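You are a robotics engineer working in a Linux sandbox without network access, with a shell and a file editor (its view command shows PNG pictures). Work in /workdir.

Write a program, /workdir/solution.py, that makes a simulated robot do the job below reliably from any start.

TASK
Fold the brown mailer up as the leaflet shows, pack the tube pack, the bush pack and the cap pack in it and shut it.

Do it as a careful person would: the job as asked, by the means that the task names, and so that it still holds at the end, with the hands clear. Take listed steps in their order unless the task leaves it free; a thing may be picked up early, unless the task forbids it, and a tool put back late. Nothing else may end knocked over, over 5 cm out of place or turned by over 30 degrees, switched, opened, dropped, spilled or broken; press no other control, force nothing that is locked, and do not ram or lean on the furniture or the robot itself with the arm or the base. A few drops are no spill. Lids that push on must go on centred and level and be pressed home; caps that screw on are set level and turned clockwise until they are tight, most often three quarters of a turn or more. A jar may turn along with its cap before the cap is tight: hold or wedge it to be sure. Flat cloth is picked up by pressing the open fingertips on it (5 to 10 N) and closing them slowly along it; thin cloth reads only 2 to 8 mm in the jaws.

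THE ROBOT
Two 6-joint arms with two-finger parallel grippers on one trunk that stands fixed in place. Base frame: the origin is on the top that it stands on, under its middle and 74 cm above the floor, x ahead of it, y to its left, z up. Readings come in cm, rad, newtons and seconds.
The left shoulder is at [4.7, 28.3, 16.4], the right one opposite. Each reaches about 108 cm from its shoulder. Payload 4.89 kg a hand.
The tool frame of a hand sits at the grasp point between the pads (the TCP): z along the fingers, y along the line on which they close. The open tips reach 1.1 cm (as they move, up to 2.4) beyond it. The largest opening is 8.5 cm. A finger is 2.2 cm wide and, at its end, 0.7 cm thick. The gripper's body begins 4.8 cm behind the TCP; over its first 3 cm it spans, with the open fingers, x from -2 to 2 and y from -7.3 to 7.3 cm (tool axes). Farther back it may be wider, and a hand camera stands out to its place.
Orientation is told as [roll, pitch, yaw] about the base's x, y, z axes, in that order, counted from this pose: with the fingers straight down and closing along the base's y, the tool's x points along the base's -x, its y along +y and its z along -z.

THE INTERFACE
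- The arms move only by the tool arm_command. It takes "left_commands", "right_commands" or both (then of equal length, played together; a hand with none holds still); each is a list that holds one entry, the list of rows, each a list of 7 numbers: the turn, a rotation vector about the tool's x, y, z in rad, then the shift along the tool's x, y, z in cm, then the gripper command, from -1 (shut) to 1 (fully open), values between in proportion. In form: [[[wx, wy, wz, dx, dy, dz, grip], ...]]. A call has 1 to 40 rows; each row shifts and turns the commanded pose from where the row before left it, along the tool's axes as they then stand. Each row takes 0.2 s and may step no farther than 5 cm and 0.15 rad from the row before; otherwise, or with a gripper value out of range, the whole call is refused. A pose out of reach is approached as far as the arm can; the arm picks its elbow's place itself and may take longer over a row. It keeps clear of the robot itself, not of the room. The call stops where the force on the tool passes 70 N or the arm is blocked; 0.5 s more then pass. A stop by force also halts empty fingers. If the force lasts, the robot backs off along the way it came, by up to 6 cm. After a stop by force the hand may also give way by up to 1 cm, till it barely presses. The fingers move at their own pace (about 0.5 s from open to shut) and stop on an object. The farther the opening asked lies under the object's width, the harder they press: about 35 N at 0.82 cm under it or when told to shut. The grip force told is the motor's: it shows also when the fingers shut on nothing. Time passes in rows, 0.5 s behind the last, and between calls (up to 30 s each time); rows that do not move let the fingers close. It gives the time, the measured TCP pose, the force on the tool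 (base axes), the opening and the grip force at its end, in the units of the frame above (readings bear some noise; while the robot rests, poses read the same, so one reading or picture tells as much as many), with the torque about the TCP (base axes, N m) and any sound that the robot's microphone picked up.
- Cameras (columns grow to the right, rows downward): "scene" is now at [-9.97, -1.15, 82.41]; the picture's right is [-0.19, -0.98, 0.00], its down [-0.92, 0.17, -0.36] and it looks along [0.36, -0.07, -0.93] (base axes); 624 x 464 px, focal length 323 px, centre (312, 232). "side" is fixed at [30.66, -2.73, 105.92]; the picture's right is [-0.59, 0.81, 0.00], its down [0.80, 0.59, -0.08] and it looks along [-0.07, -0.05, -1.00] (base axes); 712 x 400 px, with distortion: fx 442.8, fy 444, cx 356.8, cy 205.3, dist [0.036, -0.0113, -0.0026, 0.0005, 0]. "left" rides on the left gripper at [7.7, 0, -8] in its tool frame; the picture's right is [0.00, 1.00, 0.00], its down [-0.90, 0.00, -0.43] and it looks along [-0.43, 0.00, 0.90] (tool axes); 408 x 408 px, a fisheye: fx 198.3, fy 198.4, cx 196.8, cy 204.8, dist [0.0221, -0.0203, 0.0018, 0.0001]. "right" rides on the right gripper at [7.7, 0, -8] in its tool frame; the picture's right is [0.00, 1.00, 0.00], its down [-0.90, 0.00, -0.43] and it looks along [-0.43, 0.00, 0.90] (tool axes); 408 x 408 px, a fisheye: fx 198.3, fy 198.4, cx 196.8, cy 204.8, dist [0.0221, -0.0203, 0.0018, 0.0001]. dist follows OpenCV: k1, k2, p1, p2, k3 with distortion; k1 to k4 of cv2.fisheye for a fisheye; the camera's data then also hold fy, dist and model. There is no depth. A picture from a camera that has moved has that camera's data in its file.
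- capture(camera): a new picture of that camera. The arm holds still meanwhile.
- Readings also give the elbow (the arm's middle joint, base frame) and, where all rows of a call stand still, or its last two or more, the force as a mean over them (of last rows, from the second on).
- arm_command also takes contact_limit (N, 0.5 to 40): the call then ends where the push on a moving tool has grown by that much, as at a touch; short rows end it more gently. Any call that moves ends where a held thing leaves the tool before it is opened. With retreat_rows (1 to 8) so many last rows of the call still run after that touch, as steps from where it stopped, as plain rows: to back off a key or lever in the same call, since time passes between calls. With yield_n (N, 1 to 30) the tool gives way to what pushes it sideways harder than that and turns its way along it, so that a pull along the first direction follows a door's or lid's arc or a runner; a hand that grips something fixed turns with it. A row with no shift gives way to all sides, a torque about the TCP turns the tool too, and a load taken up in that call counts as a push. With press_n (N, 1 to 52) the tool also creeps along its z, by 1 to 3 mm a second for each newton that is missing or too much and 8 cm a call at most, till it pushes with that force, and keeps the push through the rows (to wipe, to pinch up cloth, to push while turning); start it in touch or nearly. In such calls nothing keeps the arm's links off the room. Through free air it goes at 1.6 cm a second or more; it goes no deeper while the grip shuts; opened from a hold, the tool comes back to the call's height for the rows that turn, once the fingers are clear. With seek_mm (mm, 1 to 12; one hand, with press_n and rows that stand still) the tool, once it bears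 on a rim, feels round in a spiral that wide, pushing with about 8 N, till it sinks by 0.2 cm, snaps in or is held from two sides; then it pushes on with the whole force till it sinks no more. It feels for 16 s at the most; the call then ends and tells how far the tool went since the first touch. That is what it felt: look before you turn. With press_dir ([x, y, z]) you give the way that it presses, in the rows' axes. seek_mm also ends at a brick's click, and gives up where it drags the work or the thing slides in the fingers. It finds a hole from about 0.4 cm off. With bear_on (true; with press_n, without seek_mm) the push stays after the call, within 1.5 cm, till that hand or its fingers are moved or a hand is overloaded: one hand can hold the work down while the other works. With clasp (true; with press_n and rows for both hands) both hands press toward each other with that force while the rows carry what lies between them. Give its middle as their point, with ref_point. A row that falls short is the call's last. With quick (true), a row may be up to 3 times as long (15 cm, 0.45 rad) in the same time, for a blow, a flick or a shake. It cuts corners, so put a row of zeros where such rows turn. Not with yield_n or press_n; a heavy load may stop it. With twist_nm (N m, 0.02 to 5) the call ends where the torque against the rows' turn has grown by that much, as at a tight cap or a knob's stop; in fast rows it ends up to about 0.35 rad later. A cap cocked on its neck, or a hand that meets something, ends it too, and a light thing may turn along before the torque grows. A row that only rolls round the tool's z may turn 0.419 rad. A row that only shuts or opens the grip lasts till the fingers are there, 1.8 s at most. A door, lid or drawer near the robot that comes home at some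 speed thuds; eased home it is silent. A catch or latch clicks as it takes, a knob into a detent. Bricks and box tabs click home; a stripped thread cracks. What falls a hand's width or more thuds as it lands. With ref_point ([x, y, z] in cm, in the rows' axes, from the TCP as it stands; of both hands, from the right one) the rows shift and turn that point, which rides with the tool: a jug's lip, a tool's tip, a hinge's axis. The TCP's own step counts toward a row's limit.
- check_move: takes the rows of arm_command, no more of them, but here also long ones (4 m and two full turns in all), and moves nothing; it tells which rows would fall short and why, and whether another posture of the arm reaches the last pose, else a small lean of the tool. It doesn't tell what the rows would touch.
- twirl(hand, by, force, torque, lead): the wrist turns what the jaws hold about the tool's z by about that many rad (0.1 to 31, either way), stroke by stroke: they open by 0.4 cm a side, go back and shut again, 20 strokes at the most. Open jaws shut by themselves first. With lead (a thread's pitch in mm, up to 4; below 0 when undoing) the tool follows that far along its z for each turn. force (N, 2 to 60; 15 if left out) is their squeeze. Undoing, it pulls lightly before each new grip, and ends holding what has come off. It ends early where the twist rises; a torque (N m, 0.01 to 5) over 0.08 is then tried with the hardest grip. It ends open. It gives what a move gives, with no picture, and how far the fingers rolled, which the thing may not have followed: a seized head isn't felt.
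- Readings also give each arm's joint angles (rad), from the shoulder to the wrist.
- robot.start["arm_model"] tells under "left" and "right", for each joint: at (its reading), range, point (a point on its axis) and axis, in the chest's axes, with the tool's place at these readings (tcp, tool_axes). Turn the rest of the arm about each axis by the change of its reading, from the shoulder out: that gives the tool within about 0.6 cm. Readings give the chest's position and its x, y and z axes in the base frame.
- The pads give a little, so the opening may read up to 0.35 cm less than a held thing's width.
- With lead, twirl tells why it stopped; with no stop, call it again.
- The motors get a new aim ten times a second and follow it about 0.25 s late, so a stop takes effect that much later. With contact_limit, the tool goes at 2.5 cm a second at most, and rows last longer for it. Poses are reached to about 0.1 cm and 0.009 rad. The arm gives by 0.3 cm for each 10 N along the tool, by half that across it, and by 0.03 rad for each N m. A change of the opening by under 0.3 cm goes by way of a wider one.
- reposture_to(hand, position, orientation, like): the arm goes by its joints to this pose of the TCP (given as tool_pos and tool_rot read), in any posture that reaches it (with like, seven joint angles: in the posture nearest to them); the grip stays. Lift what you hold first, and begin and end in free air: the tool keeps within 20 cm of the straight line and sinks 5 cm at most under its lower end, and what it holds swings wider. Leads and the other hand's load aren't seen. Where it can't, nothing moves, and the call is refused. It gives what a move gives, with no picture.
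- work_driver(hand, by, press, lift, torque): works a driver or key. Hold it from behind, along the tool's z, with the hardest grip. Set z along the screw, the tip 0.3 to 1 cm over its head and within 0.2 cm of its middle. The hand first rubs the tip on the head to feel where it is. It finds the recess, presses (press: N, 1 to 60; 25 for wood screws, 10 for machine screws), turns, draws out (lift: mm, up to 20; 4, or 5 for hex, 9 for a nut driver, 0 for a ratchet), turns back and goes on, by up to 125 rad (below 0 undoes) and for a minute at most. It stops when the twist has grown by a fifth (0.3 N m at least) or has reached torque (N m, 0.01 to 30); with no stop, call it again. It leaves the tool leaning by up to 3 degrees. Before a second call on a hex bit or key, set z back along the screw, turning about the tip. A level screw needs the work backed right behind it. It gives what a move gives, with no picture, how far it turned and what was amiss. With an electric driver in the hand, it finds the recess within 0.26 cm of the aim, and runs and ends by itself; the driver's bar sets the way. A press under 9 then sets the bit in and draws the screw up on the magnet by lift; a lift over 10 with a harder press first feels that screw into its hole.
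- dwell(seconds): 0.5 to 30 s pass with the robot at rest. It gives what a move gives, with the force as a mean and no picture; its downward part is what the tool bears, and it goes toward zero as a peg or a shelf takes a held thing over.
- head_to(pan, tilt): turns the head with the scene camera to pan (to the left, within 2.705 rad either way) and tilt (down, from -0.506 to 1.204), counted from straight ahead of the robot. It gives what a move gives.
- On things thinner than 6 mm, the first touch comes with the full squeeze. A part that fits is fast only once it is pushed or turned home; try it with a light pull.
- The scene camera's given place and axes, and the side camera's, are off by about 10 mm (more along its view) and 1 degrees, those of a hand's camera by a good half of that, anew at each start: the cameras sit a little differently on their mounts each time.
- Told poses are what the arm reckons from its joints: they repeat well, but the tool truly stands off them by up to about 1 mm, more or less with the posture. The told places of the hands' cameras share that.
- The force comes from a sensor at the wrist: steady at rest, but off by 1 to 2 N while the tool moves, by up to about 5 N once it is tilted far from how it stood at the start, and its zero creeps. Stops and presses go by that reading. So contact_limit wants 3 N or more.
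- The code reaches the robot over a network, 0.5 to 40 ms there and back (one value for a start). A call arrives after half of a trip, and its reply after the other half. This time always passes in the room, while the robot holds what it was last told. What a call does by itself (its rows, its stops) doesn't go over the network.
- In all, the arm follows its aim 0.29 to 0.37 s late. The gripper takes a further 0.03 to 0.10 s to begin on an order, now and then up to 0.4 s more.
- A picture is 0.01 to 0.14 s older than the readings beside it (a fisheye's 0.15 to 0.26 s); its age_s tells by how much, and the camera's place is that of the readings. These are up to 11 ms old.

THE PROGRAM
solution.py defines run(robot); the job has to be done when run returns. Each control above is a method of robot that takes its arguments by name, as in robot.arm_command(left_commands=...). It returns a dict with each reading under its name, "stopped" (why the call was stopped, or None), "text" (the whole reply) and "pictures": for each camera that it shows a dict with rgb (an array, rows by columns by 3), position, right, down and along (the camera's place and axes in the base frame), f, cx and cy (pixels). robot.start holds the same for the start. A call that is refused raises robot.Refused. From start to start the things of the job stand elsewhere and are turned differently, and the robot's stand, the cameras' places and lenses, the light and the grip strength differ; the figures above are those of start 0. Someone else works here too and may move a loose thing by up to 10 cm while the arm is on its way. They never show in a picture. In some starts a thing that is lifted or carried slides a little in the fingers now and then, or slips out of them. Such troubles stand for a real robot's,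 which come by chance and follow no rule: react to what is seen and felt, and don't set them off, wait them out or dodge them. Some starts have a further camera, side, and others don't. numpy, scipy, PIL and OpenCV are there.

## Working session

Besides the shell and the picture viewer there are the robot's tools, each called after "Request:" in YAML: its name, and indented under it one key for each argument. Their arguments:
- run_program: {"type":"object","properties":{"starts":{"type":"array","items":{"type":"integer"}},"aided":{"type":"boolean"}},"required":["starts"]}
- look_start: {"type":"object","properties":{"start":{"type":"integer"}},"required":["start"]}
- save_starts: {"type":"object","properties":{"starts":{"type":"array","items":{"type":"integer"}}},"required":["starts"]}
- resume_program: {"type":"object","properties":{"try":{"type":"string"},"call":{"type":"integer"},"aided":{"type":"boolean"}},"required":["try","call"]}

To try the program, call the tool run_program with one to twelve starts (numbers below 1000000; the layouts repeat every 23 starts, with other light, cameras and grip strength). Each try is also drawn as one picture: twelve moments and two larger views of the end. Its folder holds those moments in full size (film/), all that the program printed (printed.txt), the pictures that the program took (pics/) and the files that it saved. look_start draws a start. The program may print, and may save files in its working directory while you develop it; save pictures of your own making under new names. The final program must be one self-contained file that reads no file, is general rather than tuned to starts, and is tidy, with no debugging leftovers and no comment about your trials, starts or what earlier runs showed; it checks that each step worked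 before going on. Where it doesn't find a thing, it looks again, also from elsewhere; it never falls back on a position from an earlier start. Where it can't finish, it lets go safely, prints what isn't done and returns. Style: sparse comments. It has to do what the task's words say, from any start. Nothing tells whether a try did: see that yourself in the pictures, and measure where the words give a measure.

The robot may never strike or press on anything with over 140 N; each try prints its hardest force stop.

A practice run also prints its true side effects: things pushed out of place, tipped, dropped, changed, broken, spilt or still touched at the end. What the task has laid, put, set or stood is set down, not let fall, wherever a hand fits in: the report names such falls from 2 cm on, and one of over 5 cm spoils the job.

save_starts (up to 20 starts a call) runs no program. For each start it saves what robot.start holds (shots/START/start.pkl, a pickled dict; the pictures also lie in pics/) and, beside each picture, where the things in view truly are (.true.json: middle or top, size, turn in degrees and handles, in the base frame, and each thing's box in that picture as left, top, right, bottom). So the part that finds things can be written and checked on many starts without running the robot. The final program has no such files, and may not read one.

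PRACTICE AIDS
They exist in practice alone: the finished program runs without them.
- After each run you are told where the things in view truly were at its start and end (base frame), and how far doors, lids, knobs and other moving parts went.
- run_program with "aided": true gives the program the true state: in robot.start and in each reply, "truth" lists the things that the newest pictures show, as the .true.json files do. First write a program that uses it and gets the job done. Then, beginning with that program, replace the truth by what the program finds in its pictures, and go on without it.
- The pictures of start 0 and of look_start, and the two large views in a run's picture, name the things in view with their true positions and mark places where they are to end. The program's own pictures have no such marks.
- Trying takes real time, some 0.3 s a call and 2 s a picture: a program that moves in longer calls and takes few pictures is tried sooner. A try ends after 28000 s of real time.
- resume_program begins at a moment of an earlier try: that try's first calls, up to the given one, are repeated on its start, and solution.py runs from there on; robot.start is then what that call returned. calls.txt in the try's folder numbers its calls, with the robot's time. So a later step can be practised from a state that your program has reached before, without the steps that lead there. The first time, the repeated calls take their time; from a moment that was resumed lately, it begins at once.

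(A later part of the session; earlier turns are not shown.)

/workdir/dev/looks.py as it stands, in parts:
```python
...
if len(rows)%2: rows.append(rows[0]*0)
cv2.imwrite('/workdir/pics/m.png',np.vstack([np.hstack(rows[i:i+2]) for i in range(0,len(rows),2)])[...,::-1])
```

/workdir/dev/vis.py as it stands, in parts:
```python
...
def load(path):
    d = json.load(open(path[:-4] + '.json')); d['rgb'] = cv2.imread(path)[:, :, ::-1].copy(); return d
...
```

```bash
cd /workdir; cut -c1-170 runs/046_start0/log.txt
```

```text
#2 survey+5 l r @27.7,-2.8,96   
#7 survey+7 l r   
#11 look 1 q0.85 err -0.05,-0.09,-0.5   
   find tube 1 18.0,-34.8,136 err -0.30,0.16,-2.2 z0.9
   find bush 1 11.7,20.3,89 err -0.21,0.15,-1.1 z0.9
   find cap 1 -12.1,-16.7,42 err -15.05,-43.06,-24.1 z0.9
== raise the front wall try 0 #11 t=10
#12 raise_flat+16 r l   
#16 look 2 q0.91 err -0.06,-0.16,-0.6   
#17 raise_flat+18 r e-0.0,-0.0,1.2 F-5,-7,35   
#18 lift+2 l   
#19 lift+3 l F-0,1,6   
#20 lift+6 l   
#21 lift+7 l e0.5,0.1,0.1 F12,-0,0   
#22 lift+14 l e0.2,0.0,0.0 F4,-1,-0 FR=92   
#23 raise_flat+20 l r FR=44   
#27 look 3 q0.88 err 0.01,-0.08,-0.4  ?FR=44 
== raise the back wall try 0 #27 t=36
#28 grab+2 r l   
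#32 look 4 q0.89 err -0.08,-0.04,-0.6   
#33 grab+3 r   
#34 grab+4 r op0.28 FR=89   
#35 drag+1 r F-1,-1,4 op0.31 @36.4,0.0,90   
#36 raise_back+7 l   
#37 raise_back+8 l e0.0,0.0,0.9 F-3,4,26   
#38 raise_back+14 r e0.2,-0.1,0.3 F4,-0,4 op0.28 @27.8,0.0,90 FR=-6 BA=117   
#39 raise_back+15 l   
#40 raise_back+17 r e-0.0,0.0,0.4 F-1,-1,10 op0.31 @26.0,0.1,90 FR=-18 BA=137   
#42 raise_back+19 r op0.28 @36.4,0.1,90 FR=89 BA=65   
#43 drag+1 r op0.28 @30.8,0.1,90   
#44 drop_handle+1 r @29.1,0.1,89 FR=45   
#48 look 5 q0.90 err -0.17,-0.06,0.0  ?BA=66 
== set the front wall upright try 0 #48 t=81
#49 pin_flap+6 l r   
#53 look 6 q0.90 err -0.17,-0.23,0.0   
#54 pin_flap+7 l e-0.0,-0.0,1.1 F-8,2,30 op7.20   
#58 look 7 q0.90 err -0.16,-0.22,0.1   
#59 set_front+11 r   
#60 set_front+12 r e0.4,-0.1,0.8 F10,-3,16 FR=142 FE+=-10 FE-=-9   
#62 set_front+14 r FR=146   
#66 look 8 q0.88 err -0.13,-0.23,-0.2  ?FR=86 
== turn in a back ear try 0 #66 t=109
#67 back_ear+11 r   
#68 back_ear+12 r BA=62 BE-=129   
#70 back_ear+15 r BE-=73   
#74 look 9 q0.88 err -0.10,-0.24,-0.2  ?BE-=75 
== turn in a front ear try 0 #74 t=122
#75 front_ear+9 r FR=85   
#76 front_ear+10 r F-2,7,-0 op0.81 FE-=144   
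#78 front_ear+12 r FE-=83   
#82 look 10 q0.86 err -0.17,-0.23,-0.1  ?FE-=90 
== turn in a back ear try 0 #82 t=141
#83 free+3 l   
#84 pin_flap+6 r l   
#88 look 11 q0.90 err 0.05,-0.10,0.1   
#89 pin_flap+7 r e-0.0,-0.1,1.1 F-8,-5,31 op7.17 @29.5,0.1,91   
#93 look 12 q0.90 err 0.07,-0.12,-0.4   
#94 back_ear+11 l   
#95 back_ear+12 l FR=92 BE+=128   
#97 back_ear+15 l BE+=73   
#101 look 13 q0.89 err 0.09,-0.11,0.6  ?BE+=75 
== turn in a front ear try 0 #101 t=166
#102 front_ear+9 l   
#103 front_ear+10 l F-3,-2,-1 FE+=151   
#105 front_ear+12 l FE+=91   
#109 look 14 q0.89 err 0.07,-0.04,0.2  ?FE+=91 
== crease an inner wall try 0 #109 t=185
#110 crease_inner+3 l   
#111 lift+2 l   
#112 lift+3 l F-0,1,4   
#113 lift+6 l   
#114 lift+7 l e-0.0,0.5,0.3 F-0,17,4   
#115 lift+14 l e-0.0,0.1,0.4 F-1,2,6 T+=6 I+=90   
#116 crease_inner+10 l @29.8,0.1,90 I+=142   
#117 crease_inner+11 l T+=1 I+=72   
#121 look 15 q0.88 err 0.04,-0.22,0.1  ?I+=73 
== raise a side wall try 0 #121 t=203
#122 crease_outer+4 l I+=85   
#123 crease_outer+5 l e0.0,0.4,0.1 F0,15,1 I+=94   
#124 crease_outer+6 l e0.0,0.2,0.7 F-3,7,15 BE+=91 O+=90 T+=4 I+=74   
#125 crease_outer+7 l BE+=73 O+=43 T+=1   
#129 look 16 q0.89 err 0.09,-0.20,-0.2  ?O+=42 
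== roll a side wall over the ears try 0 #129 t=215
#130 free+3 r FE+=87 FE-=80   
#131 hold_lid+11 r FR=85   
#135 look 17 q0.87 err -0.11,-0.19,-0.2   
#136 hold_lid+14 r F0,0,4 op0.28 @30.9,-0.1,90 BA=82 LI=4 TU=7 O+=34   
#140 look 18 q0.85 err -0.15,-0.13,-0.3   
#141 roll+10 l   
#142 roll+11 l BE+=89 O+=89 T+=6 I+=121   
#144 roll+14 l e0.1,-0.1,0.2 F0,-0,6 op1.15 FE+=90 T+=53   
#145 roll+17 l e0.1,-0.0,0.9 F-1,4,27 op1.04 T+=69 I+=110   
#146 roll+19 l e0.3,-0.0,1.4 F-4,6,45 op1.04   
#148 roll+20 l F1,2,-3 @30.5,-0.1,90 BA=86 T+=60 I+=119   
#149 roll+17 l e0.2,0.0,1.0 F0,4,32 op0.92 @29.8,-0.1,90 TU=3 T+=70 I+=110   
#150 roll+19 l e0.2,0.0,1.2 F-3,5,42 op0.92 T+=82 I+=98  heard: click, click 
#151 roll+20 l e-0.2,0.3,-0.4 F3,7,-8 op0.95 @29.4,0.2,90   
#152 roll+23 l @29.6,-0.1,90   
#153 hold_wall+1 l op0.95   
#154 leave+2 r e-0.1,-0.1,0.3 LI=1   
#158 look 19 q0.93 err 0.02,-0.17,-0.6   
== crease an inner wall try 0 #158 t=267
#159 crease_inner+3 r   
#160 lift+2 r   
#161 lift+3 r e0.0,-0.2,0.2 F-1,-1,7   
#162 lift+6 r   
#163 lift+7 r e0.1,-0.3,0.0 F-1,-4,0   
#164 lift+13 r e0.1,-0.4,0.0 F-0,-9,0 @29.7,0.2,90   
#165 lift+13 r e0.1,-0.5,0.0 F-0,-13,1   
#166 lift+14 r @29.7,-0.1,90 O-=6 T-=12 I-=85   
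#167 crease_inner+10 r O-=2 I-=142   
#168 crease_inner+11 r T-=1 I-=72   
#172 look 20 q0.95 err -0.04,0.03,-0.7 I+ 90/99 ?I-=72 
== raise a side wall try 0 #172 t=288
#173 crease_outer+4 r I-=83   
#174 crease_outer+5 r e0.0,-0.3,0.0 F-1,-4,4 I-=92   
#175 crease_outer+6 r FE-=90 BE-=90 O-=90 I-=73   
#176 crease_outer+7 r   
#180 look 21 q0.94 err -0.07,0.04,-1.0 I+ 90/99 ?O-=41 
== roll a side wall over the ears try 0 #180 t=301
#181 roll+10 r O-=42   
#182 roll+11 r O-=89 T-=6 I-=124   
#183 roll+14 r e0.1,0.0,0.3 F0,-2,10 op1.09 T-=55   
#185 roll+17 r e0.2,-0.0,0.7 F-0,-3,24 T-=82 I-=98  heard: click, click 
#186 roll+19 r e0.3,0.0,1.2 F-5,-5,42 T-=89 I-=91   
#187 roll+20 r F1,-3,-5 op1.04 @29.4,-0.2,89   
#188 roll+23 r   
#189 roll+33 r   
#193 look 22 q0.96 err -0.13,-0.08,0.2 I+ 90/100  
== pack the tube pack try 0 #193 t=327
   plan tube 18,-35,136 left c0 t15 a-4 goal[29.8, -0.2, 89.2] r0 [0, 1] gate[33.0, -24.0] 1.1 0.5s
#194 free+3 l T+=79   
#195 park+6 l r   
#196 carry+8 l e-0.2,0.1,-0.1   
#200 look 23 q0.83 err -0.03,-0.15,-0.8   
   find tube 23 17.8,-35.1,131 err -0.48,-0.15,-6.6 z0.9
#201 carry+14 l   
#202 carry+15 l e0.3,-0.2,1.1   
#203 carry+16 l op3.44   
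#204 carry+21 l op3.44   
#205 carry+21 l op3.44   
#206 carry+21 l op3.44   
#207 set_down+2 l op3.44   
   STOP stopped in row 14 (left hand): the force on the tool changed by as much as was asked; the 
#208 set_down+3 l op3.44   
#209 set_down+6 l   
#210 set_down+7 l   
#211 inspect+3 l   
#215 look 24 q0.75 err -0.05,-0.27,-0.7   
   find tube 24 29.5,0.3,90 err 0.09,0.05,-3.2 z1.2
#219 look 25 q0.75 err -0.05,-0.24,-0.7   
== push the tube pack to the back try 0 #219 t=363
#220 push_back+7 l   
#221 push_back+8 l   
#222 push_back+10 l   
#223 push_back+11 l TU=-0   
#224 inspect+3 l   
#228 look 26 q0.82 err -0.01,-0.19,-0.0   
   find tube 26 25.6,0.5,88 err -0.10,0.42,-1.4 z1.2
#232 look 27 q0.81 err -0.01,-0.18,-0.0   
== pack the bush pack try 0 #232 t=381
   plan bush 12,20,89 left c0 t15 a0 goal[30.4, 3.8, 89.0] r2 [0, 0] gate[12.0, 18.0] 1.1 0.2s
#233 park+6 l r   
#234 carry+8 l   
#238 look 28 q0.68 err -0.05,-0.12,0.1 I+ 90/100  
   find bush 28 11.9,20.2,90 err 0.01,0.00,0.3 z0.9
#239 carry+14 l   
#240 carry+15 l   
#241 carry+16 l op4.20   
#242 carry+21 l op4.20   
#243 carry+21 l op4.20   
#244 carry+21 l op4.20   
#245 set_down+2 l op4.20   
   STOP stopped in row 15 (left hand): the force on the tool changed by as much as was asked; the 
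#246 set_down+3 l op4.20   
#247 set_down+6 l I+=101   
#248 set_down+7 l   
#249 inspect+3 l   
#253 look 29 q0.67 err -0.09,-0.04,-0.2   
   find tube 29 25.9,0.3,89 err 0.30,0.09,-0.4 z1.2
   find bush 29 30.5,3.4,89 err 0.02,-0.18,-0.5 z1.2
#257 look 30 q0.67 err -0.06,-0.05,-0.2   
== pack the cap pack try 0 #257 t=419
   plan cap -12,-17,42 right c0 t0 a0 goal[30.6, -4.7, -91.2] r4 [0, 0] gate[-12.0, -17.0] 0.5 5.3s
#258 park+6 l r   
#259 carry+8 r   
#263 look 31 q0.62 err -0.08,0.05,-0.2 I+ 90/101  
   find cap 31 -13.0,-16.1,37 err -15.95,-42.54,-29.0 z0.9
#264 carry+14 r F1,0,3   
#265 carry+15 r F2,0,3   
#266 carry+16 r   
#267 carry+21 r   
   STUCK the cap pack is not in the jaws
#268 park+6 l r e0.1,0.2,-0.2   
#272 look 32 q0.59 err -0.05,0.09,-0.1 I+ 90/101 FE- 80/90  
== pack the cap pack try 1 #272 t=455
#273 park+6 l r   
#274 seek+5 l r   
   find cap 33 37.0,25.8,81 err 34.00,-0.60,15.0 z0.9
#279 park+6 l r   
   plan cap 37,26,81 left c0 t0 a0 goal[30.6, -4.5, 88.9] r0 [0, 0] gate[37.0, 26.0] 1.5 0.0s
#280 park+6 l r   
#281 carry+8 l   
#285 look 34 q0.67 err -0.03,-0.14,-0.2 I+ 90/101  
   find cap 34 None None
   find cap 34 37.0,26.8,81 err 34.00,0.40,15.0 z0.9
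   STUCK the cap pack has moved
#286 withdraw+3 l   
#287 park+6 l r   
#291 look 35 q0.59 err -0.07,0.08,-0.0 I+ 90/101 FE- 80/90  
== pack the cap pack try 2 #291 t=477
   plan cap 37,27,81 left c0 t0 a0 goal[30.6, -4.5, 89.0] r0 [0, 0] gate[37.0, 27.0] 1.5 0.0s
#292 park+6 l r   
#293 carry+8 l   
#297 look 36 q0.67 err -0.05,-0.14,-0.2 I+ 90/101  
   find cap 36 None None
   find cap 36 None None
   STUCK the cap pack has moved
#298 withdraw+3 l   
#299 park+6 l r   
#303 look 37 q0.60 err -0.08,0.08,-0.0 I+ 90/101 FE- 80/90  
== pack the cap pack try 3 #303 t=493
#304 park+6 l r   
#305 seek+5 l r   
   find cap 38 37.0,25.1,81 err 34.00,-1.30,15.0 z0.9
#310 park+6 l r   
   plan cap 37,25,81 left c0 t0 a0 goal[30.5, -4.5, 89.0] r0 [0, 0] gate[37.0, 25.0] 1.5 0.0s
#311 park+6 l r   
#312 carry+8 l   
#316 look 39 q0.67 err -0.02,-0.09,-0.3 I+ 90/101  
   find cap 39 None None
   find cap 39 37.0,26.6,81 err 34.00,0.20,15.0 z0.9
   STUCK the cap pack has moved
#317 withdraw+3 l   
#318 park+6 l r   
#322 look 40 q0.59 err -0.04,0.08,-0.0 I+ 90/101 FE- 80/90  
== pack the cap pack try 4 #322 t=515
   plan cap 37,27,81 left c0 t0 a0 goal[30.6, -4.5, 89.0] r0 [0, 0] gate[37.0, 27.0] 1.5 0.0s
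#323 park+6 l r   
#324 carry+8 l   
#328 look 41 q0.66 err -0.06,-0.13,-0.2 I+ 90/101  
   find cap 41 None None
   find cap 41 None None
   STUCK the cap pack has moved
#329 withdraw+3 l   
#330 park+6 l r   
#334 look 42 q0.59 err -0.09,0.12,0.1 I+ 90/101 FE- 80/90  
   STUCK the cap pack has moved
FAILED pack the cap pack
#335 park+6 l r   
real 1047
```

```bash
cd /workdir; for s in 9 4 16; do echo "=== $s"; grep -v -E "^#[0-9]+ [a-z_]+\+[0-9]+ [lr ]*(op[0-9.]+)? *$" runs/046_start$s/log.txt | awk '/== raise the back wall try 0/{skip=1} /== roll a side wall over the ears try 0/{if(!d){skip=0;d=1}} {if(!skip || /STUCK|MARGIN|STOP|try [1-4]/) print}' | cut -c1-140 | head -150; done
```

```text
=== 9
#2 survey+5 l r @20.9,6.8,-125   
#11 look 1 q0.92 err 0.10,-0.00,-0.5   
   find tube 1 25.8,37.8,88 err 0.04,0.35,-0.4 z0.9
   find bush 1 9.5,-20.9,148 err -0.43,-0.05,0.6 z0.9
   find cap 1 17.3,-33.2,120 err 0.13,0.18,-1.3 z0.9
== move the tube pack aside try 0 #11 t=9
   plan tube 26,38,88 right c0 t0 a0 goal[31.8, 39.0, 90.0] r0 [0, 1] gate[33.0, 24.0] 1.4 0.0s
#17 look 2 q0.87 err 0.19,0.17,-0.3   
   find tube 2 None None
   find tube 2 26.0,41.3,86 err 0.19,3.79,-2.0 z0.9
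   STUCK the tube pack has moved
#23 look 3 q0.92 err 0.15,0.09,-0.4   
== move the bush pack aside try 0 #23 t=31
   plan bush 9,-21,148 right c0 t-30 a0 goal[31.8, -34.5, 90.0] r0 [0, 0] gate[5.0, -18.0] 1.2 0.1s
#29 look 4 q0.92 err 0.12,0.06,-0.3   
   find bush 4 7.6,-20.5,136 err -2.29,0.31,-11.0 z0.9
   MARGIN carry+14 right 2 6 0.1 [  4.  -17.    9.7]
#31 carry+15 r F-1,0,3   
#32 carry+16 r F-1,-0,3 op4.47   
   STOP stopped in row 6 (right hand): the force on the tool changed by as much as was asked; the 
#43 look 5 q0.91 err 0.15,0.16,-0.5   
   find bush 5 32.2,-36.7,96 err 0.08,0.21,-2.8 z0.9
   find bush 5 32.2,-36.7,96 err 0.08,0.21,-2.8 z0.9
#48 look 6 q0.91 err 0.16,0.10,-0.4   
== move the cap pack aside try 0 #48 t=61
   plan cap 17,-33,120 left c270 t-15 a0 goal[31.8, -46.5, 270.0] r0 [0, 1] gate[19.0, -32.0] 1.1 0.3s
#54 look 7 q0.90 err 0.12,-0.03,-0.5   
   find cap 7 17.0,-33.5,120 err -0.21,-0.11,-0.9 z0.9
#62 set_down+3 l F-0,1,4 op6.47   
#68 look 8 q0.89 err 0.17,-0.02,-0.5   
   find cap 8 31.8,-46.4,90 err 0.09,-0.04,0.4 z0.9
#73 look 9 q0.91 err 0.13,0.08,-0.4   
== lift a flap try 0 #73 t=101
#78 look 10 q0.93 err 0.05,-0.01,-0.5   
#79 raise_flat+18 r e0.0,0.0,1.5 F-4,-7,32   
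#81 lift+3 l e0.0,-0.0,0.3 F-2,0,8   
#83 lift+7 l e0.3,0.4,0.1 F9,14,0   
#84 lift+14 l e0.0,-0.0,0.3 F0,-0,8 T-=3 I-=95   
#85 raise_flat+20 l r I-=46   
#89 look 11 q0.91 err 0.05,0.06,-0.4  ?I+=0 ?I-=48 
== turn the blank round try 0 #89 t=126
#94 look 12 q0.92 err 0.11,0.16,-0.2   
#96 grab+4 r op0.28 T-=6 I-=83   
#98 drag+1 r op0.28 @25.6,0.0,90   
#99 drop_handle+1 r @25.5,0.6,91 T-=1 I-=46   
#103 look 13 q0.92 err 0.08,0.03,-0.5   
#104 turn_round+13 r @25.6,0.0,90 T-=-4 I-=5   
#106 turn_round+15 r T-=-1 I-=20   
#110 look 14 q0.91 err 0.10,-0.03,0.1   
== raise the front wall try 0 #110 t=165
#115 look 15 q0.94 err -0.11,0.00,-0.3   
#116 raise_flat+18 r e0.0,-0.0,1.3 F-4,-8,36   
#118 lift+3 l e-0.0,0.0,0.3 F-2,2,8   
#120 lift+7 l e0.6,0.1,0.1 F16,-1,1   
#121 lift+14 l F3,0,2 FR=94   
#122 raise_flat+20 l r FR=45   
#126 look 16 q0.92 err 0.15,-0.02,-0.0  ?FR=46 
== roll a side wall over the ears try 0 #228 t=367
#229 free+3 r FE+=87 I-=15   
#230 hold_lid+11 r FR=86   
#234 look 30 q0.91 err -0.00,-0.04,0.3   
#235 hold_lid+14 r e0.1,-0.1,0.3 op0.28 @32.1,-0.2,88 BA=81 TU=8 O+=34   
#239 look 31 q0.84 err 0.06,0.01,0.3   
#241 roll+11 l @31.7,-0.3,88 BE+=89 O+=88 T+=6 I+=123   
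#244 roll+14 l e0.0,-0.1,0.3 F-2,-3,9 op1.07 FE+=90 O+=90 T+=55   
#246 roll+17 l e0.2,-0.1,0.8 F-5,1,26 T+=72 I+=108   
#247 roll+19 l e0.3,-0.1,1.2 F-5,0,40 T+=86 I+=94  heard: click, click 
#248 roll+20 l F0,1,-3 BA=86 LI=8 TU=5   
#249 roll+23 l @30.8,-0.1,88 LI=3 T+=82   
#250 hold_wall+1 l op0.95 I+=98   
#251 leave+2 r TU=1   
#255 look 32 q0.93 err 0.13,-0.05,-0.1   
== crease an inner wall try 0 #255 t=413
#256 square_up+8 l op0.95 @28.2,0.0,90   
#260 look 33 q0.93 err 0.18,0.02,-0.6   
#262 lift+2 r I-=9   
#263 lift+3 r e0.1,0.1,0.2 F-2,-0,8 I-=3   
#264 lift+6 r I-=15   
#265 lift+7 r F-1,-9,4 @28.3,0.3,90   
#266 lift+14 r O-=8 T-=10 I-=82   
#267 crease_inner+10 r @28.3,0.0,90 O-=2 I-=144   
#268 crease_inner+11 r T-=1 I-=73   
#272 look 34 q0.93 err 0.17,0.21,-0.6  ?I-=74 
== raise a side wall try 0 #272 t=435
#277 look 35 q0.93 err 0.18,0.20,-0.5   
#278 crease_outer+4 r I-=86   
#279 crease_outer+5 r F-0,-11,2 @28.3,0.3,90 I-=93   
#280 crease_outer+6 r F0,-7,1 FE-=95 BE-=94 O-=91 I-=74   
#281 crease_outer+7 r @28.3,0.0,90   
#285 look 36 q0.93 err 0.15,0.20,-0.8  ?O-=41 
== roll a side wall over the ears try 0 #285 t=450
#290 look 37 q0.93 err 0.15,0.24,-0.9   
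#291 roll+10 r O-=42   
#292 roll+11 r F1,-4,3 O-=91 T-=6 I-=120   
#294 roll+14 r F-0,4,5 @28.2,0.3,90 FE-=90 BE-=90 T-=56 I-=123   
#295 roll+17 r e0.1,0.0,0.8 F-2,-1,27 T-=80 I-=100  heard: click, click 
#296 roll+19 r e0.2,0.0,1.3 F-6,-2,43 T-=91 I-=89   
#297 roll+20 r F1,3,-2   
#303 look 38 q0.95 err 0.11,-0.08,0.2 I+ 90/100  
== pack the tube pack try 0 #303 t=478
   plan tube 26,41,86 right c0 t0 a0 goal[28.6, 0.2, 89.2] r0 [0, 1] gate[33.0, 24.0] 1.4 0.0s
#304 free+3 l T+=80   
#305 park+6 l e0.1,-0.2,0.1 r   
#310 look 39 q0.81 err 0.30,0.36,0.0 I+ 90/100  
   find tube 39 None None
   find tube 39 25.7,37.9,87 err -0.08,0.40,-1.2 z0.9
   STUCK the tube pack has moved
#316 look 40 q0.91 err 0.13,-0.00,0.5 I+ 90/100  
== pack the tube pack try 1 #316 t=498
   plan tube 26,38,87 right c0 t0 a0 goal[28.6, 0.3, 89.5] r0 [0, 1] gate[33.0, 24.0] 1.4 0.1s
#322 look 41 q0.81 err 0.24,0.29,0.4 I+ 90/100  
   find tube 41 None None
   find tube 41 25.8,38.1,86 err -0.05,0.57,-1.6 z0.9
   STUCK the tube pack has moved
#328 look 42 q0.91 err 0.14,0.01,0.6 I+ 90/100  
== pack the tube pack try 2 #328 t=516
   plan tube 26,38,86 right c0 t0 a0 goal[28.6, 0.3, 89.6] r0 [0, 1] gate[33.0, 24.0] 1.4 0.1s
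#334 look 43 q0.81 err 0.21,0.29,0.4 I+ 90/100  
   find tube 43 None None
   find tube 43 25.8,37.9,86 err -0.03,0.40,-1.9 z0.9
   STUCK the tube pack has moved
#340 look 44 q0.91 err 0.16,0.00,0.6 I+ 90/100  
== pack the tube pack try 3 #340 t=534
   plan tube 26,38,86 right c0 t0 a0 goal[28.7, 0.3, 89.6] r0 [0, 1] gate[33.0, 24.0] 1.4 0.1s
#346 look 45 q0.81 err 0.18,0.27,0.3 I+ 90/100  
   find tube 45 None None
   find tube 45 25.8,38.0,86 err -0.02,0.48,-1.7 z0.9
   STUCK the tube pack has moved
#352 look 46 q0.91 err 0.14,0.01,0.5 I+ 90/100  
== pack the tube pack try 4 #352 t=551
   plan tube 26,38,86 right c0 t0 a0 goal[28.6, 0.3, 89.5] r0 [0, 1] gate[33.0, 24.0] 1.4 0.1s
#358 look 47 q0.81 err 0.24,0.28,0.3 I+ 90/100  
   find tube 47 None None
   find tube 47 25.8,38.1,86 err -0.03,0.60,-1.5 z0.9
   STUCK the tube pack has moved
#364 look 48 q0.91 err 0.15,0.01,0.6 I+ 90/100  
   STUCK the tube pack has moved
FAILED pack the tube pack
real 1129
=== 4
#2 survey+5 l r @18.3,-5.5,80   
#11 look 1 q0.90 err -0.14,0.02,0.5   
   find tube 1 22.5,-55.8,152 err -0.68,-0.11,0.3 z0.9
   find bush 1 23.0,31.8,-5 err -0.40,0.07,-0.4 z0.9
   find cap 1 28.4,23.4,168 err -0.14,0.13,1.4 z0.9
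== move the cap pack aside try 0 #11 t=10
   plan cap 28,23,168 left c0 t0 a0 goal[31.8, 34.5, 90.0] r0 [0, 0] gate[28.0, 23.0] 1.5 0.0s
#17 look 2 q0.88 err -0.10,-0.04,0.4   
   find cap 2 28.9,23.0,168 err 0.38,-0.27,0.8 z0.9
   STOP stopped in row 6 (left hand): the force on the tool changed by as much as was asked; the c
#31 look 3 q0.86 err -0.13,0.00,0.5   
   find cap 3 31.6,34.7,90 err -0.22,-0.14,0.1 z0.9
#36 look 4 q0.88 err -0.12,0.00,0.5   
== raise the front wall try 0 #36 t=45
#41 look 5 q0.91 err -0.18,0.02,0.4   
#42 raise_flat+18 r e0.1,0.0,1.2 F-4,-10,41   
#44 lift+3 l e0.1,0.0,0.3 F-1,2,8   
#46 lift+7 l e0.6,-0.1,0.1 F16,-3,2   
#47 lift+14 l F4,-1,1 FR=93   
#48 raise_flat+20 l r FR=45   
#52 look 6 q0.90 err -0.18,-0.04,0.5  ?FR=45 
   STOP stopped in row 9 (left hand): the force on the tool passed its limit at 70 N (the readings
   STUCK a hand was blocked
== crease an inner wall try 1 #146 t=240
== roll a side wall over the ears try 0 #176 t=284
#177 free+3 r FE+=86 FE-=82   
#178 hold_lid+11 r FR=86   
#182 look 23 q0.87 err -0.13,-0.03,-0.3   
#183 hold_lid+14 r op0.27 @31.0,-0.3,92 BA=85 LI=4 TU=4 BE+=79 O+=38   
#187 look 24 q0.88 err -0.28,-0.00,0.1   
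#189 roll+11 l @30.7,-0.4,92 FE+=90 BE+=90 O+=90 T+=6 I+=124   
#192 roll+14 l e0.1,-0.1,0.4 F-0,-0,8 T+=55   
#194 roll+17 l e0.1,-0.1,0.9 F-2,0,27 op1.06 BA=87 T+=69 I+=109   
#195 roll+19 l e0.2,-0.1,1.4 F-7,2,45 op1.06   
#197 roll+20 l @30.3,-0.2,92 T+=59 I+=120   
#198 roll+17 l e0.1,-0.0,1.0 F-4,0,38 op0.91 @29.7,-0.4,92 BA=90 TU=0 T+=71 I+=109   
#199 roll+19 l e0.1,-0.0,1.1 F-4,1,42 op0.95 T+=80 I+=100  heard: click, click 
#200 roll+20 l e-0.2,0.2,-0.4 F1,5,-2 op0.95 @29.4,-0.1,92   
#203 leave+2 r @29.7,-0.3,92   
#207 look 25 q0.94 err -0.33,-0.11,0.4 I+ 90/101  
== crease an inner wall try 0 #207 t=339
#208 square_up+8 l op0.95 @28.5,0.0,90   
#212 look 26 q0.94 err -0.26,-0.04,0.4 I+ 90/101  
#215 lift+3 r e0.2,0.2,0.2 F-3,-1,10   
#216 lift+6 r e0.1,0.2,-0.2   
#217 lift+7 r e0.0,-0.3,0.1 F-0,-8,1 @28.5,0.3,90   
#218 lift+13 r e0.0,-0.4,0.1 F-0,-11,1   
#219 lift+14 r O-=5 T-=11 I-=84   
#220 crease_inner+10 r O-=2 I-=142   
#221 crease_inner+11 r @28.5,0.0,90 T-=1 I-=73   
#225 look 27 q0.94 err -0.28,-0.01,0.5 I+ 90/101 ?I-=74 
== raise a side wall try 0 #225 t=363
#230 look 28 q0.94 err -0.28,-0.02,0.6 I+ 90/101  
#231 crease_outer+4 r I-=83   
#232 crease_outer+5 r F-0,-5,1 I-=93   
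#233 crease_outer+6 r F-0,-4,0 FE-=90 BE-=90 O-=90 I-=73   
#234 crease_outer+7 r BA=86   
#238 look 29 q0.94 err -0.22,-0.04,0.2 I+ 90/102 ?O-=44 
== roll a side wall over the ears try 0 #238 t=378
#243 look 30 q0.94 err -0.21,-0.03,0.2 I+ 90/102  
#244 roll+10 r O-=42   
#245 roll+11 r O-=88 T-=6 I-=124   
#247 roll+14 r F3,1,6 T-=58   
#249 roll+17 r e0.2,0.0,0.7 F-1,-2,26 T-=82 I-=98  heard: click, click 
#250 roll+19 r e0.3,0.1,1.2 F-3,-4,44 T-=92 I-=88   
#251 roll+20 r F2,-1,-4 op1.06   
#257 look 31 q0.96 err -0.34,-0.07,0.6 I+ 90/102  
== pack the tube pack try 0 #257 t=409
#262 look 32 q0.96 err -0.35,-0.06,0.6 I+ 90/102  
   plan tube 23,-56,152 right c0 t15 a0 goal[28.4, -0.1, 270.6] r0 [3, 0] gate[25.0, -57.0] 0.9 1.7s
#263 free+3 l T+=77   
#264 park+6 l e-0.4,-0.0,-0.1 r e0.0,-0.1,-0.5   
#269 look 33 q0.87 err -0.26,-0.10,0.2 I+ 90/102  
   find tube 33 23.3,-55.8,152 err 0.12,-0.14,-0.3 z0.9
   STOP stopped in row 15 (right hand): the force on the tool changed by as much as was asked; the
#278 set_down+6 r LI=-1   
#284 look 34 q0.77 err -0.19,-0.15,-0.4 I+ 90/102  
   find tube 34 28.3,-0.4,88 err -0.07,-0.28,-2.7 z1.2
#288 look 35 q0.77 err -0.17,-0.15,-0.4 I+ 90/102  
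== push the tube pack to the back try 0 #288 t=457
#291 push_back+10 r @27.9,0.3,91   
#297 look 36 q0.78 err -0.27,-0.17,0.2 I+ 90/102  
   find tube 36 24.6,0.6,90 err 0.33,0.63,-1.0 z1.2
#301 look 37 q0.78 err -0.27,-0.17,0.2 I+ 90/102  
== push the tube pack to the back try 1 #301 t=475
   STOP stopped in row 7 (right hand): the arm was blocked (forearm on something outside); the com
   STOP stopped in row 8 (right hand): the arm was blocked (forearm on something outside); the com
   STUCK a hand was blocked
#305 withdraw+3 r TU=8   
#310 look 38 q0.72 err -0.12,-0.11,0.4 I+ 90/102  
== push the tube pack to the back try 2 #310 t=494
#313 push_back+10 l @27.6,0.2,90   
#319 look 39 q0.78 err -0.05,-0.03,-0.1   
   find tube 39 23.4,-0.8,90 err -0.17,-0.93,0.2 z1.2
#323 look 40 q0.78 err -0.03,-0.05,-0.2   
== pack the bush pack try 0 #323 t=514
#328 look 41 q0.79 err -0.01,-0.04,-0.2 I+ 90/102  
#330 hold_wall+1 l op0.95 I+=104   
#331 square_up+8 l op0.91 @29.6,0.0,90   
#335 look 42 q0.75 err -0.14,-0.04,-0.1 I+ 90/104  
   plan bush 23,32,-5 right c0 t0 a0 goal[30.6, 4.3, -90.1] r0 [0, 1] gate[33.0, 24.0] 1.4 0.1s
#342 look 43 q0.79 err -0.20,0.01,0.3 I+ 90/104  
   find bush 43 23.1,31.6,-5 err -0.28,-0.06,-0.0 z0.9
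   STOP stopped in row 15 (right hand): the force on the tool changed by as much as was asked; the
#350 set_down+3 r op4.22 LI=-5   
#351 set_down+6 r LI=-1 T-=88 I-=91   
#352 set_down+7 r TU=12   
#357 look 44 q0.67 err -0.19,-0.09,0.4 TU 0/12 I+ 90/104  
   find bush 44 30.4,4.4,90 err -0.15,0.39,-0.7 z1.2
#361 look 45 q0.67 err -0.19,-0.10,0.4 TU 0/12 FE+ 80/90 I+ 90/104  
== pack the cap pack try 0 #361 t=569
   plan cap 32,35,90 left c0 t15 a0 goal[30.4, -4.3, 90.4] r0 [0, 0] gate[32.0, 32.0] 1.4 0.2s
#367 look 46 q0.66 err -0.16,-0.05,0.6 FE+ 80/90 I+ 90/104  
   find cap 46 31.6,34.7,90 err -0.24,-0.06,0.0 z0.9
   STOP stopped in row 15 (left hand): the force on the tool changed by as much as was asked; the 
#382 look 47 q0.60 err -0.18,0.03,0.3 TU 0/12  
   find bush 47 30.2,3.9,91 err -0.40,-0.12,-0.2 z1.2
   find cap 47 30.0,-4.4,90 err -0.27,-0.14,-0.3 z1.2
#386 look 48 q0.60 err -0.18,0.03,0.3 TU 0/12 FE- 80/90  
== fold the tuck flap try 0 #387 t=613
#392 look 49 q0.64 err -0.16,0.02,0.3 TU 0/12 I+ 90/104  
#395 square_up+8 l op0.95 @30.4,0.0,90   
#399 look 50 q0.58 err -0.14,-0.13,0.2 I+ 90/105  
#401 fold_tuck+10 r F6,0,4 op0.30 TU=111   
#403 fold_tuck+12 r TU=62   
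#407 look 51 q0.65 err -0.22,-0.08,0.1 I+ 90/105 ?TU=62 
== fold the lid wings in try 0 #407 t=641
#408 free+3 l T+=74   
#413 look 52 q0.65 err -0.19,0.05,-0.1 I+ 90/106  
#414 fold_wings+10 l F1,1,3 op0.30 r F2,-4,3 op0.30 @31.0,0.1,91 LI=5 W+=100 W-=100   
#415 fold_wings+11 l op0.27 r F1,-2,5 op0.27 W+=97 W-=96   
#416 fold_wings+12 l op0.27 r F5,0,10 op0.30 W+=92 W-=91   
#418 fold_wings+14 l r F4,-0,2 W+=84 W-=82   
#423 look 53 q0.69 err -0.16,-0.04,0.3 I+ 90/106 W- 105/82 ?LI=28 ?W+=84 ?W-=105 
== shut the lid try 0 #423 t=670
#424 shut+15 r l LI=31   
#428 look 54 q0.94 err -0.11,-0.06,-0.2 I+ 90/106 W- 105/82  
#430 shut+17 r F2,0,4 @30.3,0.2,88 LI=72 TU=101 W+=88 W-=88   
#431 shut+18 r e-0.2,0.0,0.2 F-4,-0,5 TU=92   
#432 shut+19 r F0,-2,4 LI=94 TU=84   
#439 look 55 q0.90 err -0.28,-0.18,-0.5 I+ 90/106 ?LI=97 
DONE t=709
real 1353
=== 16
#2 survey+5 l r @21.5,-15.2,123   
#11 look 1 q0.89 err -0.08,0.02,-0.5   
   find tube 1 28.2,-58.6,44 err 0.75,1.44,1.9 z0.9
   find bush 1 23.2,16.4,19 err 0.20,-0.28,-0.8 z0.9
   find cap 1 9.2,16.1,86 err 0.11,0.02,-0.2 z0.9
== move the bush pack aside try 0 #11 t=10
   plan bush 23,16,19 left c0 t0 a0 goal[31.8, 34.5, 90.0] r0 [0, 0] gate[23.0, 16.0] 1.5 0.0s
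#17 look 2 q0.86 err -0.07,-0.04,-0.3   
   find bush 2 22.6,16.5,20 err -0.40,-0.19,0.1 z0.9
   STOP stopped in row 6 (left hand): the force on the tool changed by as much as was asked; the c
#31 look 3 q0.85 err -0.06,-0.04,-0.4   
   find bush 3 31.7,34.7,89 err -0.13,-0.32,-1.2 z0.9
#36 look 4 q0.86 err -0.05,-0.02,-0.5   
== move the cap pack aside try 0 #36 t=47
   plan cap 9,16,86 left c0 t15 a0 goal[31.8, -45.0, 270.0] r1 [0, 1] gate[9.0, 14.0] 1.1 0.5s
#42 look 5 q0.86 err -0.07,0.02,-0.4   
   find cap 5 8.9,15.9,86 err -0.16,-0.17,-0.2 z0.9
#51 set_down+3 l e-0.1,0.0,0.3 F-0,-0,3 op4.12   
#57 look 6 q0.85 err 0.02,-0.04,-0.7   
   find cap 6 31.7,-44.9,90 err -0.06,0.16,-0.2 z0.9
#62 look 7 q0.87 err -0.05,-0.03,-0.5   
== raise the front wall try 0 #62 t=89
#67 look 8 q0.91 err -0.28,-0.14,-0.7   
#68 raise_flat+18 r e-0.1,0.0,1.4 F-5,-12,46   
#70 lift+3 l F-2,2,8   
#72 lift+7 l e0.6,0.4,0.1 F14,11,2   
#73 lift+14 l F4,2,1 FR=95   
#74 raise_flat+20 l r FR=46   
#78 look 9 q0.89 err -0.15,0.06,0.3  ?FR=46 
== roll a side wall over the ears try 0 #180 t=296
#181 free+3 r @30.0,-0.1,92 FE+=87 FE-=85   
#182 hold_lid+11 r FR=86   
#186 look 23 q0.88 err -0.18,0.01,-0.1   
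#187 hold_lid+14 r op0.28 @30.6,-0.5,92 BA=83 LI=4 TU=6 BE+=76 O+=36   
#191 look 24 q0.84 err -0.16,0.01,0.0   
#193 roll+11 l @30.1,-0.6,92 BE+=89 O+=87 T+=6 I+=124   
#195 roll+14 l e-0.0,-0.1,0.3 F-1,2,3 op1.08 BA=86 FE+=90 O+=90 T+=53   
#197 roll+17 l e0.1,-0.0,0.8 F-3,2,22 op1.03 T+=81 I+=99  heard: click, click 
#199 roll+19 l e0.2,-0.1,1.3 F-7,6,47 op1.03 T+=94 I+=86   
#200 roll+20 l F0,3,-2 @29.6,-0.5,92 TU=3 T+=90 I+=91   
#201 roll+23 l F0,3,-1   
#203 leave+2 r LI=1   
#207 look 25 q0.93 err 0.13,-0.10,-0.3   
== crease an inner wall try 0 #207 t=343
#208 square_up+8 l op0.97 @28.9,0.0,90   
#212 look 26 q0.93 err -0.03,-0.11,0.1   
#215 lift+3 r F-2,-2,9   
#217 lift+7 r e-0.0,-0.2,0.1 F-4,-9,8   
#218 lift+13 r e-0.0,-0.3,0.1 F-1,-12,7   
#219 lift+14 r O-=8 T-=12 I-=81   
#220 crease_inner+10 r O-=1 I-=144   
#221 crease_inner+11 r T-=1 I-=74   
#225 look 27 q0.94 err -0.03,0.07,-0.9  ?I-=73 
== raise a side wall try 0 #225 t=366
#230 look 28 q0.94 err -0.08,0.09,-0.8   
#231 crease_outer+4 r I-=84   
#232 crease_outer+5 r e0.0,-0.3,0.1 F-1,-9,8 I-=92   
#233 crease_outer+6 r F-0,-6,1 FE-=90 BE-=90 O-=90 I-=74   
#238 look 29 q0.94 err 0.04,0.02,-0.4  ?O-=42 
== roll a side wall over the ears try 0 #238 t=381
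#243 look 30 q0.94 err 0.11,0.00,-0.7   
#244 roll+10 r O-=42   
#245 roll+11 r O-=90 T-=6 I-=124   
#246 roll+14 r F1,-2,7 T-=58   
#247 roll+17 r e0.2,-0.0,0.7 F-2,-4,31 T-=83 I-=97  heard: click, click 
#248 roll+19 r e0.2,0.0,1.1 F-6,-6,42 T-=91 I-=90   
#249 roll+20 r F1,-3,-1 @28.6,-0.1,89   
#250 roll+23 r T+=87 I+=93   
#255 look 31 q0.96 err 0.01,-0.12,-0.2   
== pack the tube pack try 0 #255 t=410
   plan tube 28,-59,44 right c180 t15 a0 goal[29.1, -0.1, -90.2] r0 [2, 0] gate[30.0, -57.0] 1.0 2.9s
#257 park+6 l e0.2,0.0,-0.2 r   
#262 look 32 q0.87 err -0.10,-0.11,0.1   
   find tube 32 27.5,-59.9,43 err 0.05,0.12,0.5 z0.9
#268 carry+21 r e-0.1,0.1,-0.3 op3.40   
   STOP stopped in row 15 (right hand): the force on the tool changed by as much as was asked; the
#271 set_down+6 r @28.7,-0.2,91   
#277 look 33 q0.76 err -0.05,-0.04,-0.5   
   find tube 33 29.2,-0.6,87 err -0.07,-0.37,-2.6 z1.2
#281 look 34 q0.76 err -0.02,-0.05,-0.4   
== push the tube pack to the back try 0 #281 t=457
#284 push_back+10 r @28.1,0.0,91   
#285 push_back+11 r LI=-1 TU=-0   
#290 look 35 q0.78 err -0.07,-0.08,-0.0   
   find tube 35 25.0,-0.3,91 err 0.17,-0.19,0.5 z1.2
#294 look 36 q0.78 err -0.10,-0.07,-0.0   
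== push the tube pack to the back try 1 #294 t=477
#296 push_back+8 r e0.1,0.1,0.2   
#297 push_back+10 r @27.6,0.3,94   
#298 push_back+11 r e-0.0,-0.1,-0.3   
#303 look 37 q0.78 err 0.04,-0.09,-0.6   
   find tube 37 24.2,-0.1,99 err 0.09,-0.12,7.9 z1.2
#307 look 38 q0.78 err 0.09,-0.10,-0.5   
== pack the bush pack try 0 #307 t=492
   MARGIN square_up+3 left 7 9 -3.3 [30.6 10.4 16. ]
#308 square_up+3 l e0.4,0.4,0.8 F7,25,21 op4.16   
#312 look 39 q0.82 err 0.06,-0.08,-0.8   
   MARGIN square_up+4 left 0 6 -2.8 [30.6 10.4 13. ]
#313 square_up+4 l e1.1,0.3,2.8 F8,14,4   
   STUCK the left hand fell short of its aim
   MARGIN withdraw+3 left 5 6 -2.0 [31.9 11.2 15.3]
#314 withdraw+3 l e-1.3,-0.1,-1.9 F-10,20,-47 op5.96   
   STUCK the left hand fell short of its aim
FAILED pack the bush pack
   MARGIN withdraw+3 left 4 6 -3.3 [32.7 11.1 18.3]
   STOP stopped in row 5 (left hand): the force on the tool passed its limit at 95 N (the readings
   STUCK a hand was blocked
#315 withdraw+3 l F0,3,-3 op7.89   
  File "solution.py", line 214, in move
    self.play(path, **kw)
    ~~~~~~~~~^^^^^^^^^^^^
  File "solution.py", line 1422, in _devplay
    try: _play(s, path, **kw)
         ~~~~~^^^^^^^^^^^^^^^
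  File "solution.py", line 243, in play
    raise Stuck('a hand was blocked')
<run_path>.Stuck: a hand was blocked

real 1026
```

```bash
cd /workdir; cat dev/looks.py; cat dev/vt.py | head -40; grep -B12 -A22 "passed its limit" runs/046_start4/log.txt | cut -c1-150
cat > dev/lk.py <<'E'
import sys,pickle,numpy as np,cv2
# usage: lk.py run:look:cam ...
ims=[]
for a in sys.argv[1:]:
    r,k,c=a.split(':'); d=pickle.load(open(f'/workdir/runs/{r}/look{int(k):02d}.pkl','rb'))
    im=d['pics'][{'s':'scene','l':'left','r':'right'}[c]]['rgb']; im=cv2.resize(im,(int(im.shape[1]*408/im.shape[0]),408))
    im=np.ascontiguousarray(im[:,(im.shape[1]-408)//2:][:,:408]); cv2.putText(im,a[4:],(4,14),0,0.5,(255,0,0),1); ims.append(im)
while len(ims)%4: ims.append(ims[0]*0)
cv2.imwrite('/workdir/pics/m.png',np.vstack([np.hstack(ims[i:i+4]) for i in range(0,len(ims),4)])[...,::-1])
E
python3 dev/lk.py 046_start0:{0:s,0:l,0:r,1:l,33:l,31:r,23:l,30:l} 046_start9:{4:r,39:r} 046_start4:{48:l,50:s}
```

```text
import sys,pickle,cv2,numpy as np
run=sys.argv[1]; ks=[int(k) for k in sys.argv[2].split(',')]
rows=[]
for k in ks:
    d=pickle.load(open(f'/workdir/runs/{run}/look{k:02d}.pkl','rb'))
    ims=[]
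    for c in ('scene','left','right'):
        if c not in d['pics']: continue
        im=d['pics'][c]['rgb']
        if c=='scene': im=im[60:300,190:430]
        im=cv2.resize(im,(272,272),interpolation=cv2.INTER_AREA).copy(); cv2.putText(im,f'{k}{c[0]}',(3,14),0,0.5,(255,255,0),1); ims.append(im)
    rows.append(np.hstack(ims))
if len(rows)%2: rows.append(rows[0]*0)
cv2.imwrite('/workdir/pics/m.png',np.vstack([np.hstack(rows[i:i+2]) for i in range(0,len(rows),2)])[...,::-1])
import sys,pickle,glob,json,time
src='/workdir/src/'
exec(open(src+'core.py').read()+open(src+'see.py').read()+open(src+'view.py').read())
def look(run,k): return pickle.load(open(f'/workdir/runs/{run}/look{k:02d}.pkl','rb'))
def looks(run): return [pickle.load(open(f,'rb')) for f in sorted(glob.glob(f'/workdir/runs/{run}/look*.pkl'))]
def parts(d): return POST+sum((capsules(h,d['poses'][h]) for h in SIDE),[])
def tstate(d): return {**{k:v for k,v in d['expect'].items()},**d['known']}
def save(ims,n=4,size=None,name='m'):
    ims=[cv2.resize(np.uint8(np.clip(i,0,255)),size or (408,408),interpolation=cv2.INTER_AREA) for i in ims]
    while len(ims)%n: ims.append(ims[0]*0)
    cv2.imwrite(f'/workdir/pics/{name}.png',np.vstack([np.hstack(ims[i:i+n]) for i in range(0,len(ims),n)])[...,::-1])
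def mkviews(d,mounts,greys,cams=('scene','left','right')):
    V=[View(c,d['pics'][c],mounts[c],parts(d)) for c in cams if c in d['pics']]
    for v in V:
        if v.name not in greys: greys[v.name]=v.grey()
        v.classify(greys[v.name])
    return V
def draw(v,state,shape=None,name='mailer',reach=None):
    shape=shape or MAILER
    im=v.rgb.copy(); im[v.known<0.5]*=0.5; M=shape.mask(v,state); im[cv2.morphologyEx(M,cv2.MORPH_GRADIENT,np.ones((2,2),np.uint8))>0]=(0,255,0)
    if v.name=='scene': im=im[60:300,190:430]
    return im
def ortho(views,state,lim=(-26,26,-14,32),res=0.05,z=0.3,power=4):
    u,w=np.meshgrid(np.arange(lim[0],lim[1],res),np.arange(lim[3],lim[2],-res)); P=np.stack([u,w,u*0+z],-1)@rot(UP,state['yaw']).T+A(state['x'],state['y'],0)
    acc=0;W=1e-30
    for v in views:
        q=v.project(P); d=np.linalg.norm(P-v.eye,axis=-1); k=sample(v.known,q)*(v.f[0]/d*(v.eye[2]/d))**power
        acc=acc+k[...,None]*sample(np.dstack([v.paint['mailer'],v.light]),q); W=W+k
    return acc/W[...,None]
RUNS=('043_start46','043_start49','043_start60','043_start65')
#122 back_ear+15 l BE+=76   
#126 look 16 q0.91 err -0.29,-0.03,0.7  ?BE+=75 
== turn in a front ear try 0 #126 t=202
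#127 front_ear+9 l   
#128 front_ear+10 l F-4,3,1 FE+=148   
#130 front_ear+12 l FE+=86   
#134 look 17 q0.90 err -0.13,0.00,-0.3  ?FE+=91 
== crease an inner wall try 0 #134 t=221
#135 crease_inner+3 l   
#136 lift+2 l   
#137 lift+3 l e-0.1,-0.0,0.2 F-5,1,10   
#138 lift+6 l   
   STOP stopped in row 9 (left hand): the force on the tool passed its limit at 70 N (the readings
   STUCK a hand was blocked
#139 lift+7 l   
#140 withdraw+3 l @30.4,0.0,90   
#141 free+3 r   
#142 park+6 l r   
#146 look 18 q0.92 err -0.21,-0.06,-0.2  ?I+=2 
== crease an inner wall try 1 #146 t=240
#147 pin_flap+6 r l   
#151 look 19 q0.90 err -0.30,-0.07,-0.1   
#152 pin_flap+7 r e0.0,0.0,1.1 F-10,-5,36 op7.14 @30.8,0.0,92   
#156 look 20 q0.90 err -0.29,-0.05,-0.1   
#157 crease_inner+3 l   
#158 lift+2 l   
#159 lift+3 l e-0.0,-0.1,0.3 F-2,0,7   
#160 lift+6 l   
#161 lift+7 l e-0.0,0.5,0.1 F-0,22,5   
#162 lift+14 l O+=4 T+=12 I+=84   
#163 crease_inner+10 l O+=1 T+=9 I+=144   
#164 crease_inner+11 l T+=1 I+=74   
#168 look 21 q0.90 err -0.36,-0.07,0.1  ?I+=78 
== raise a side wall try 0 #168 t=271
#169 crease_outer+4 l I+=85   
```

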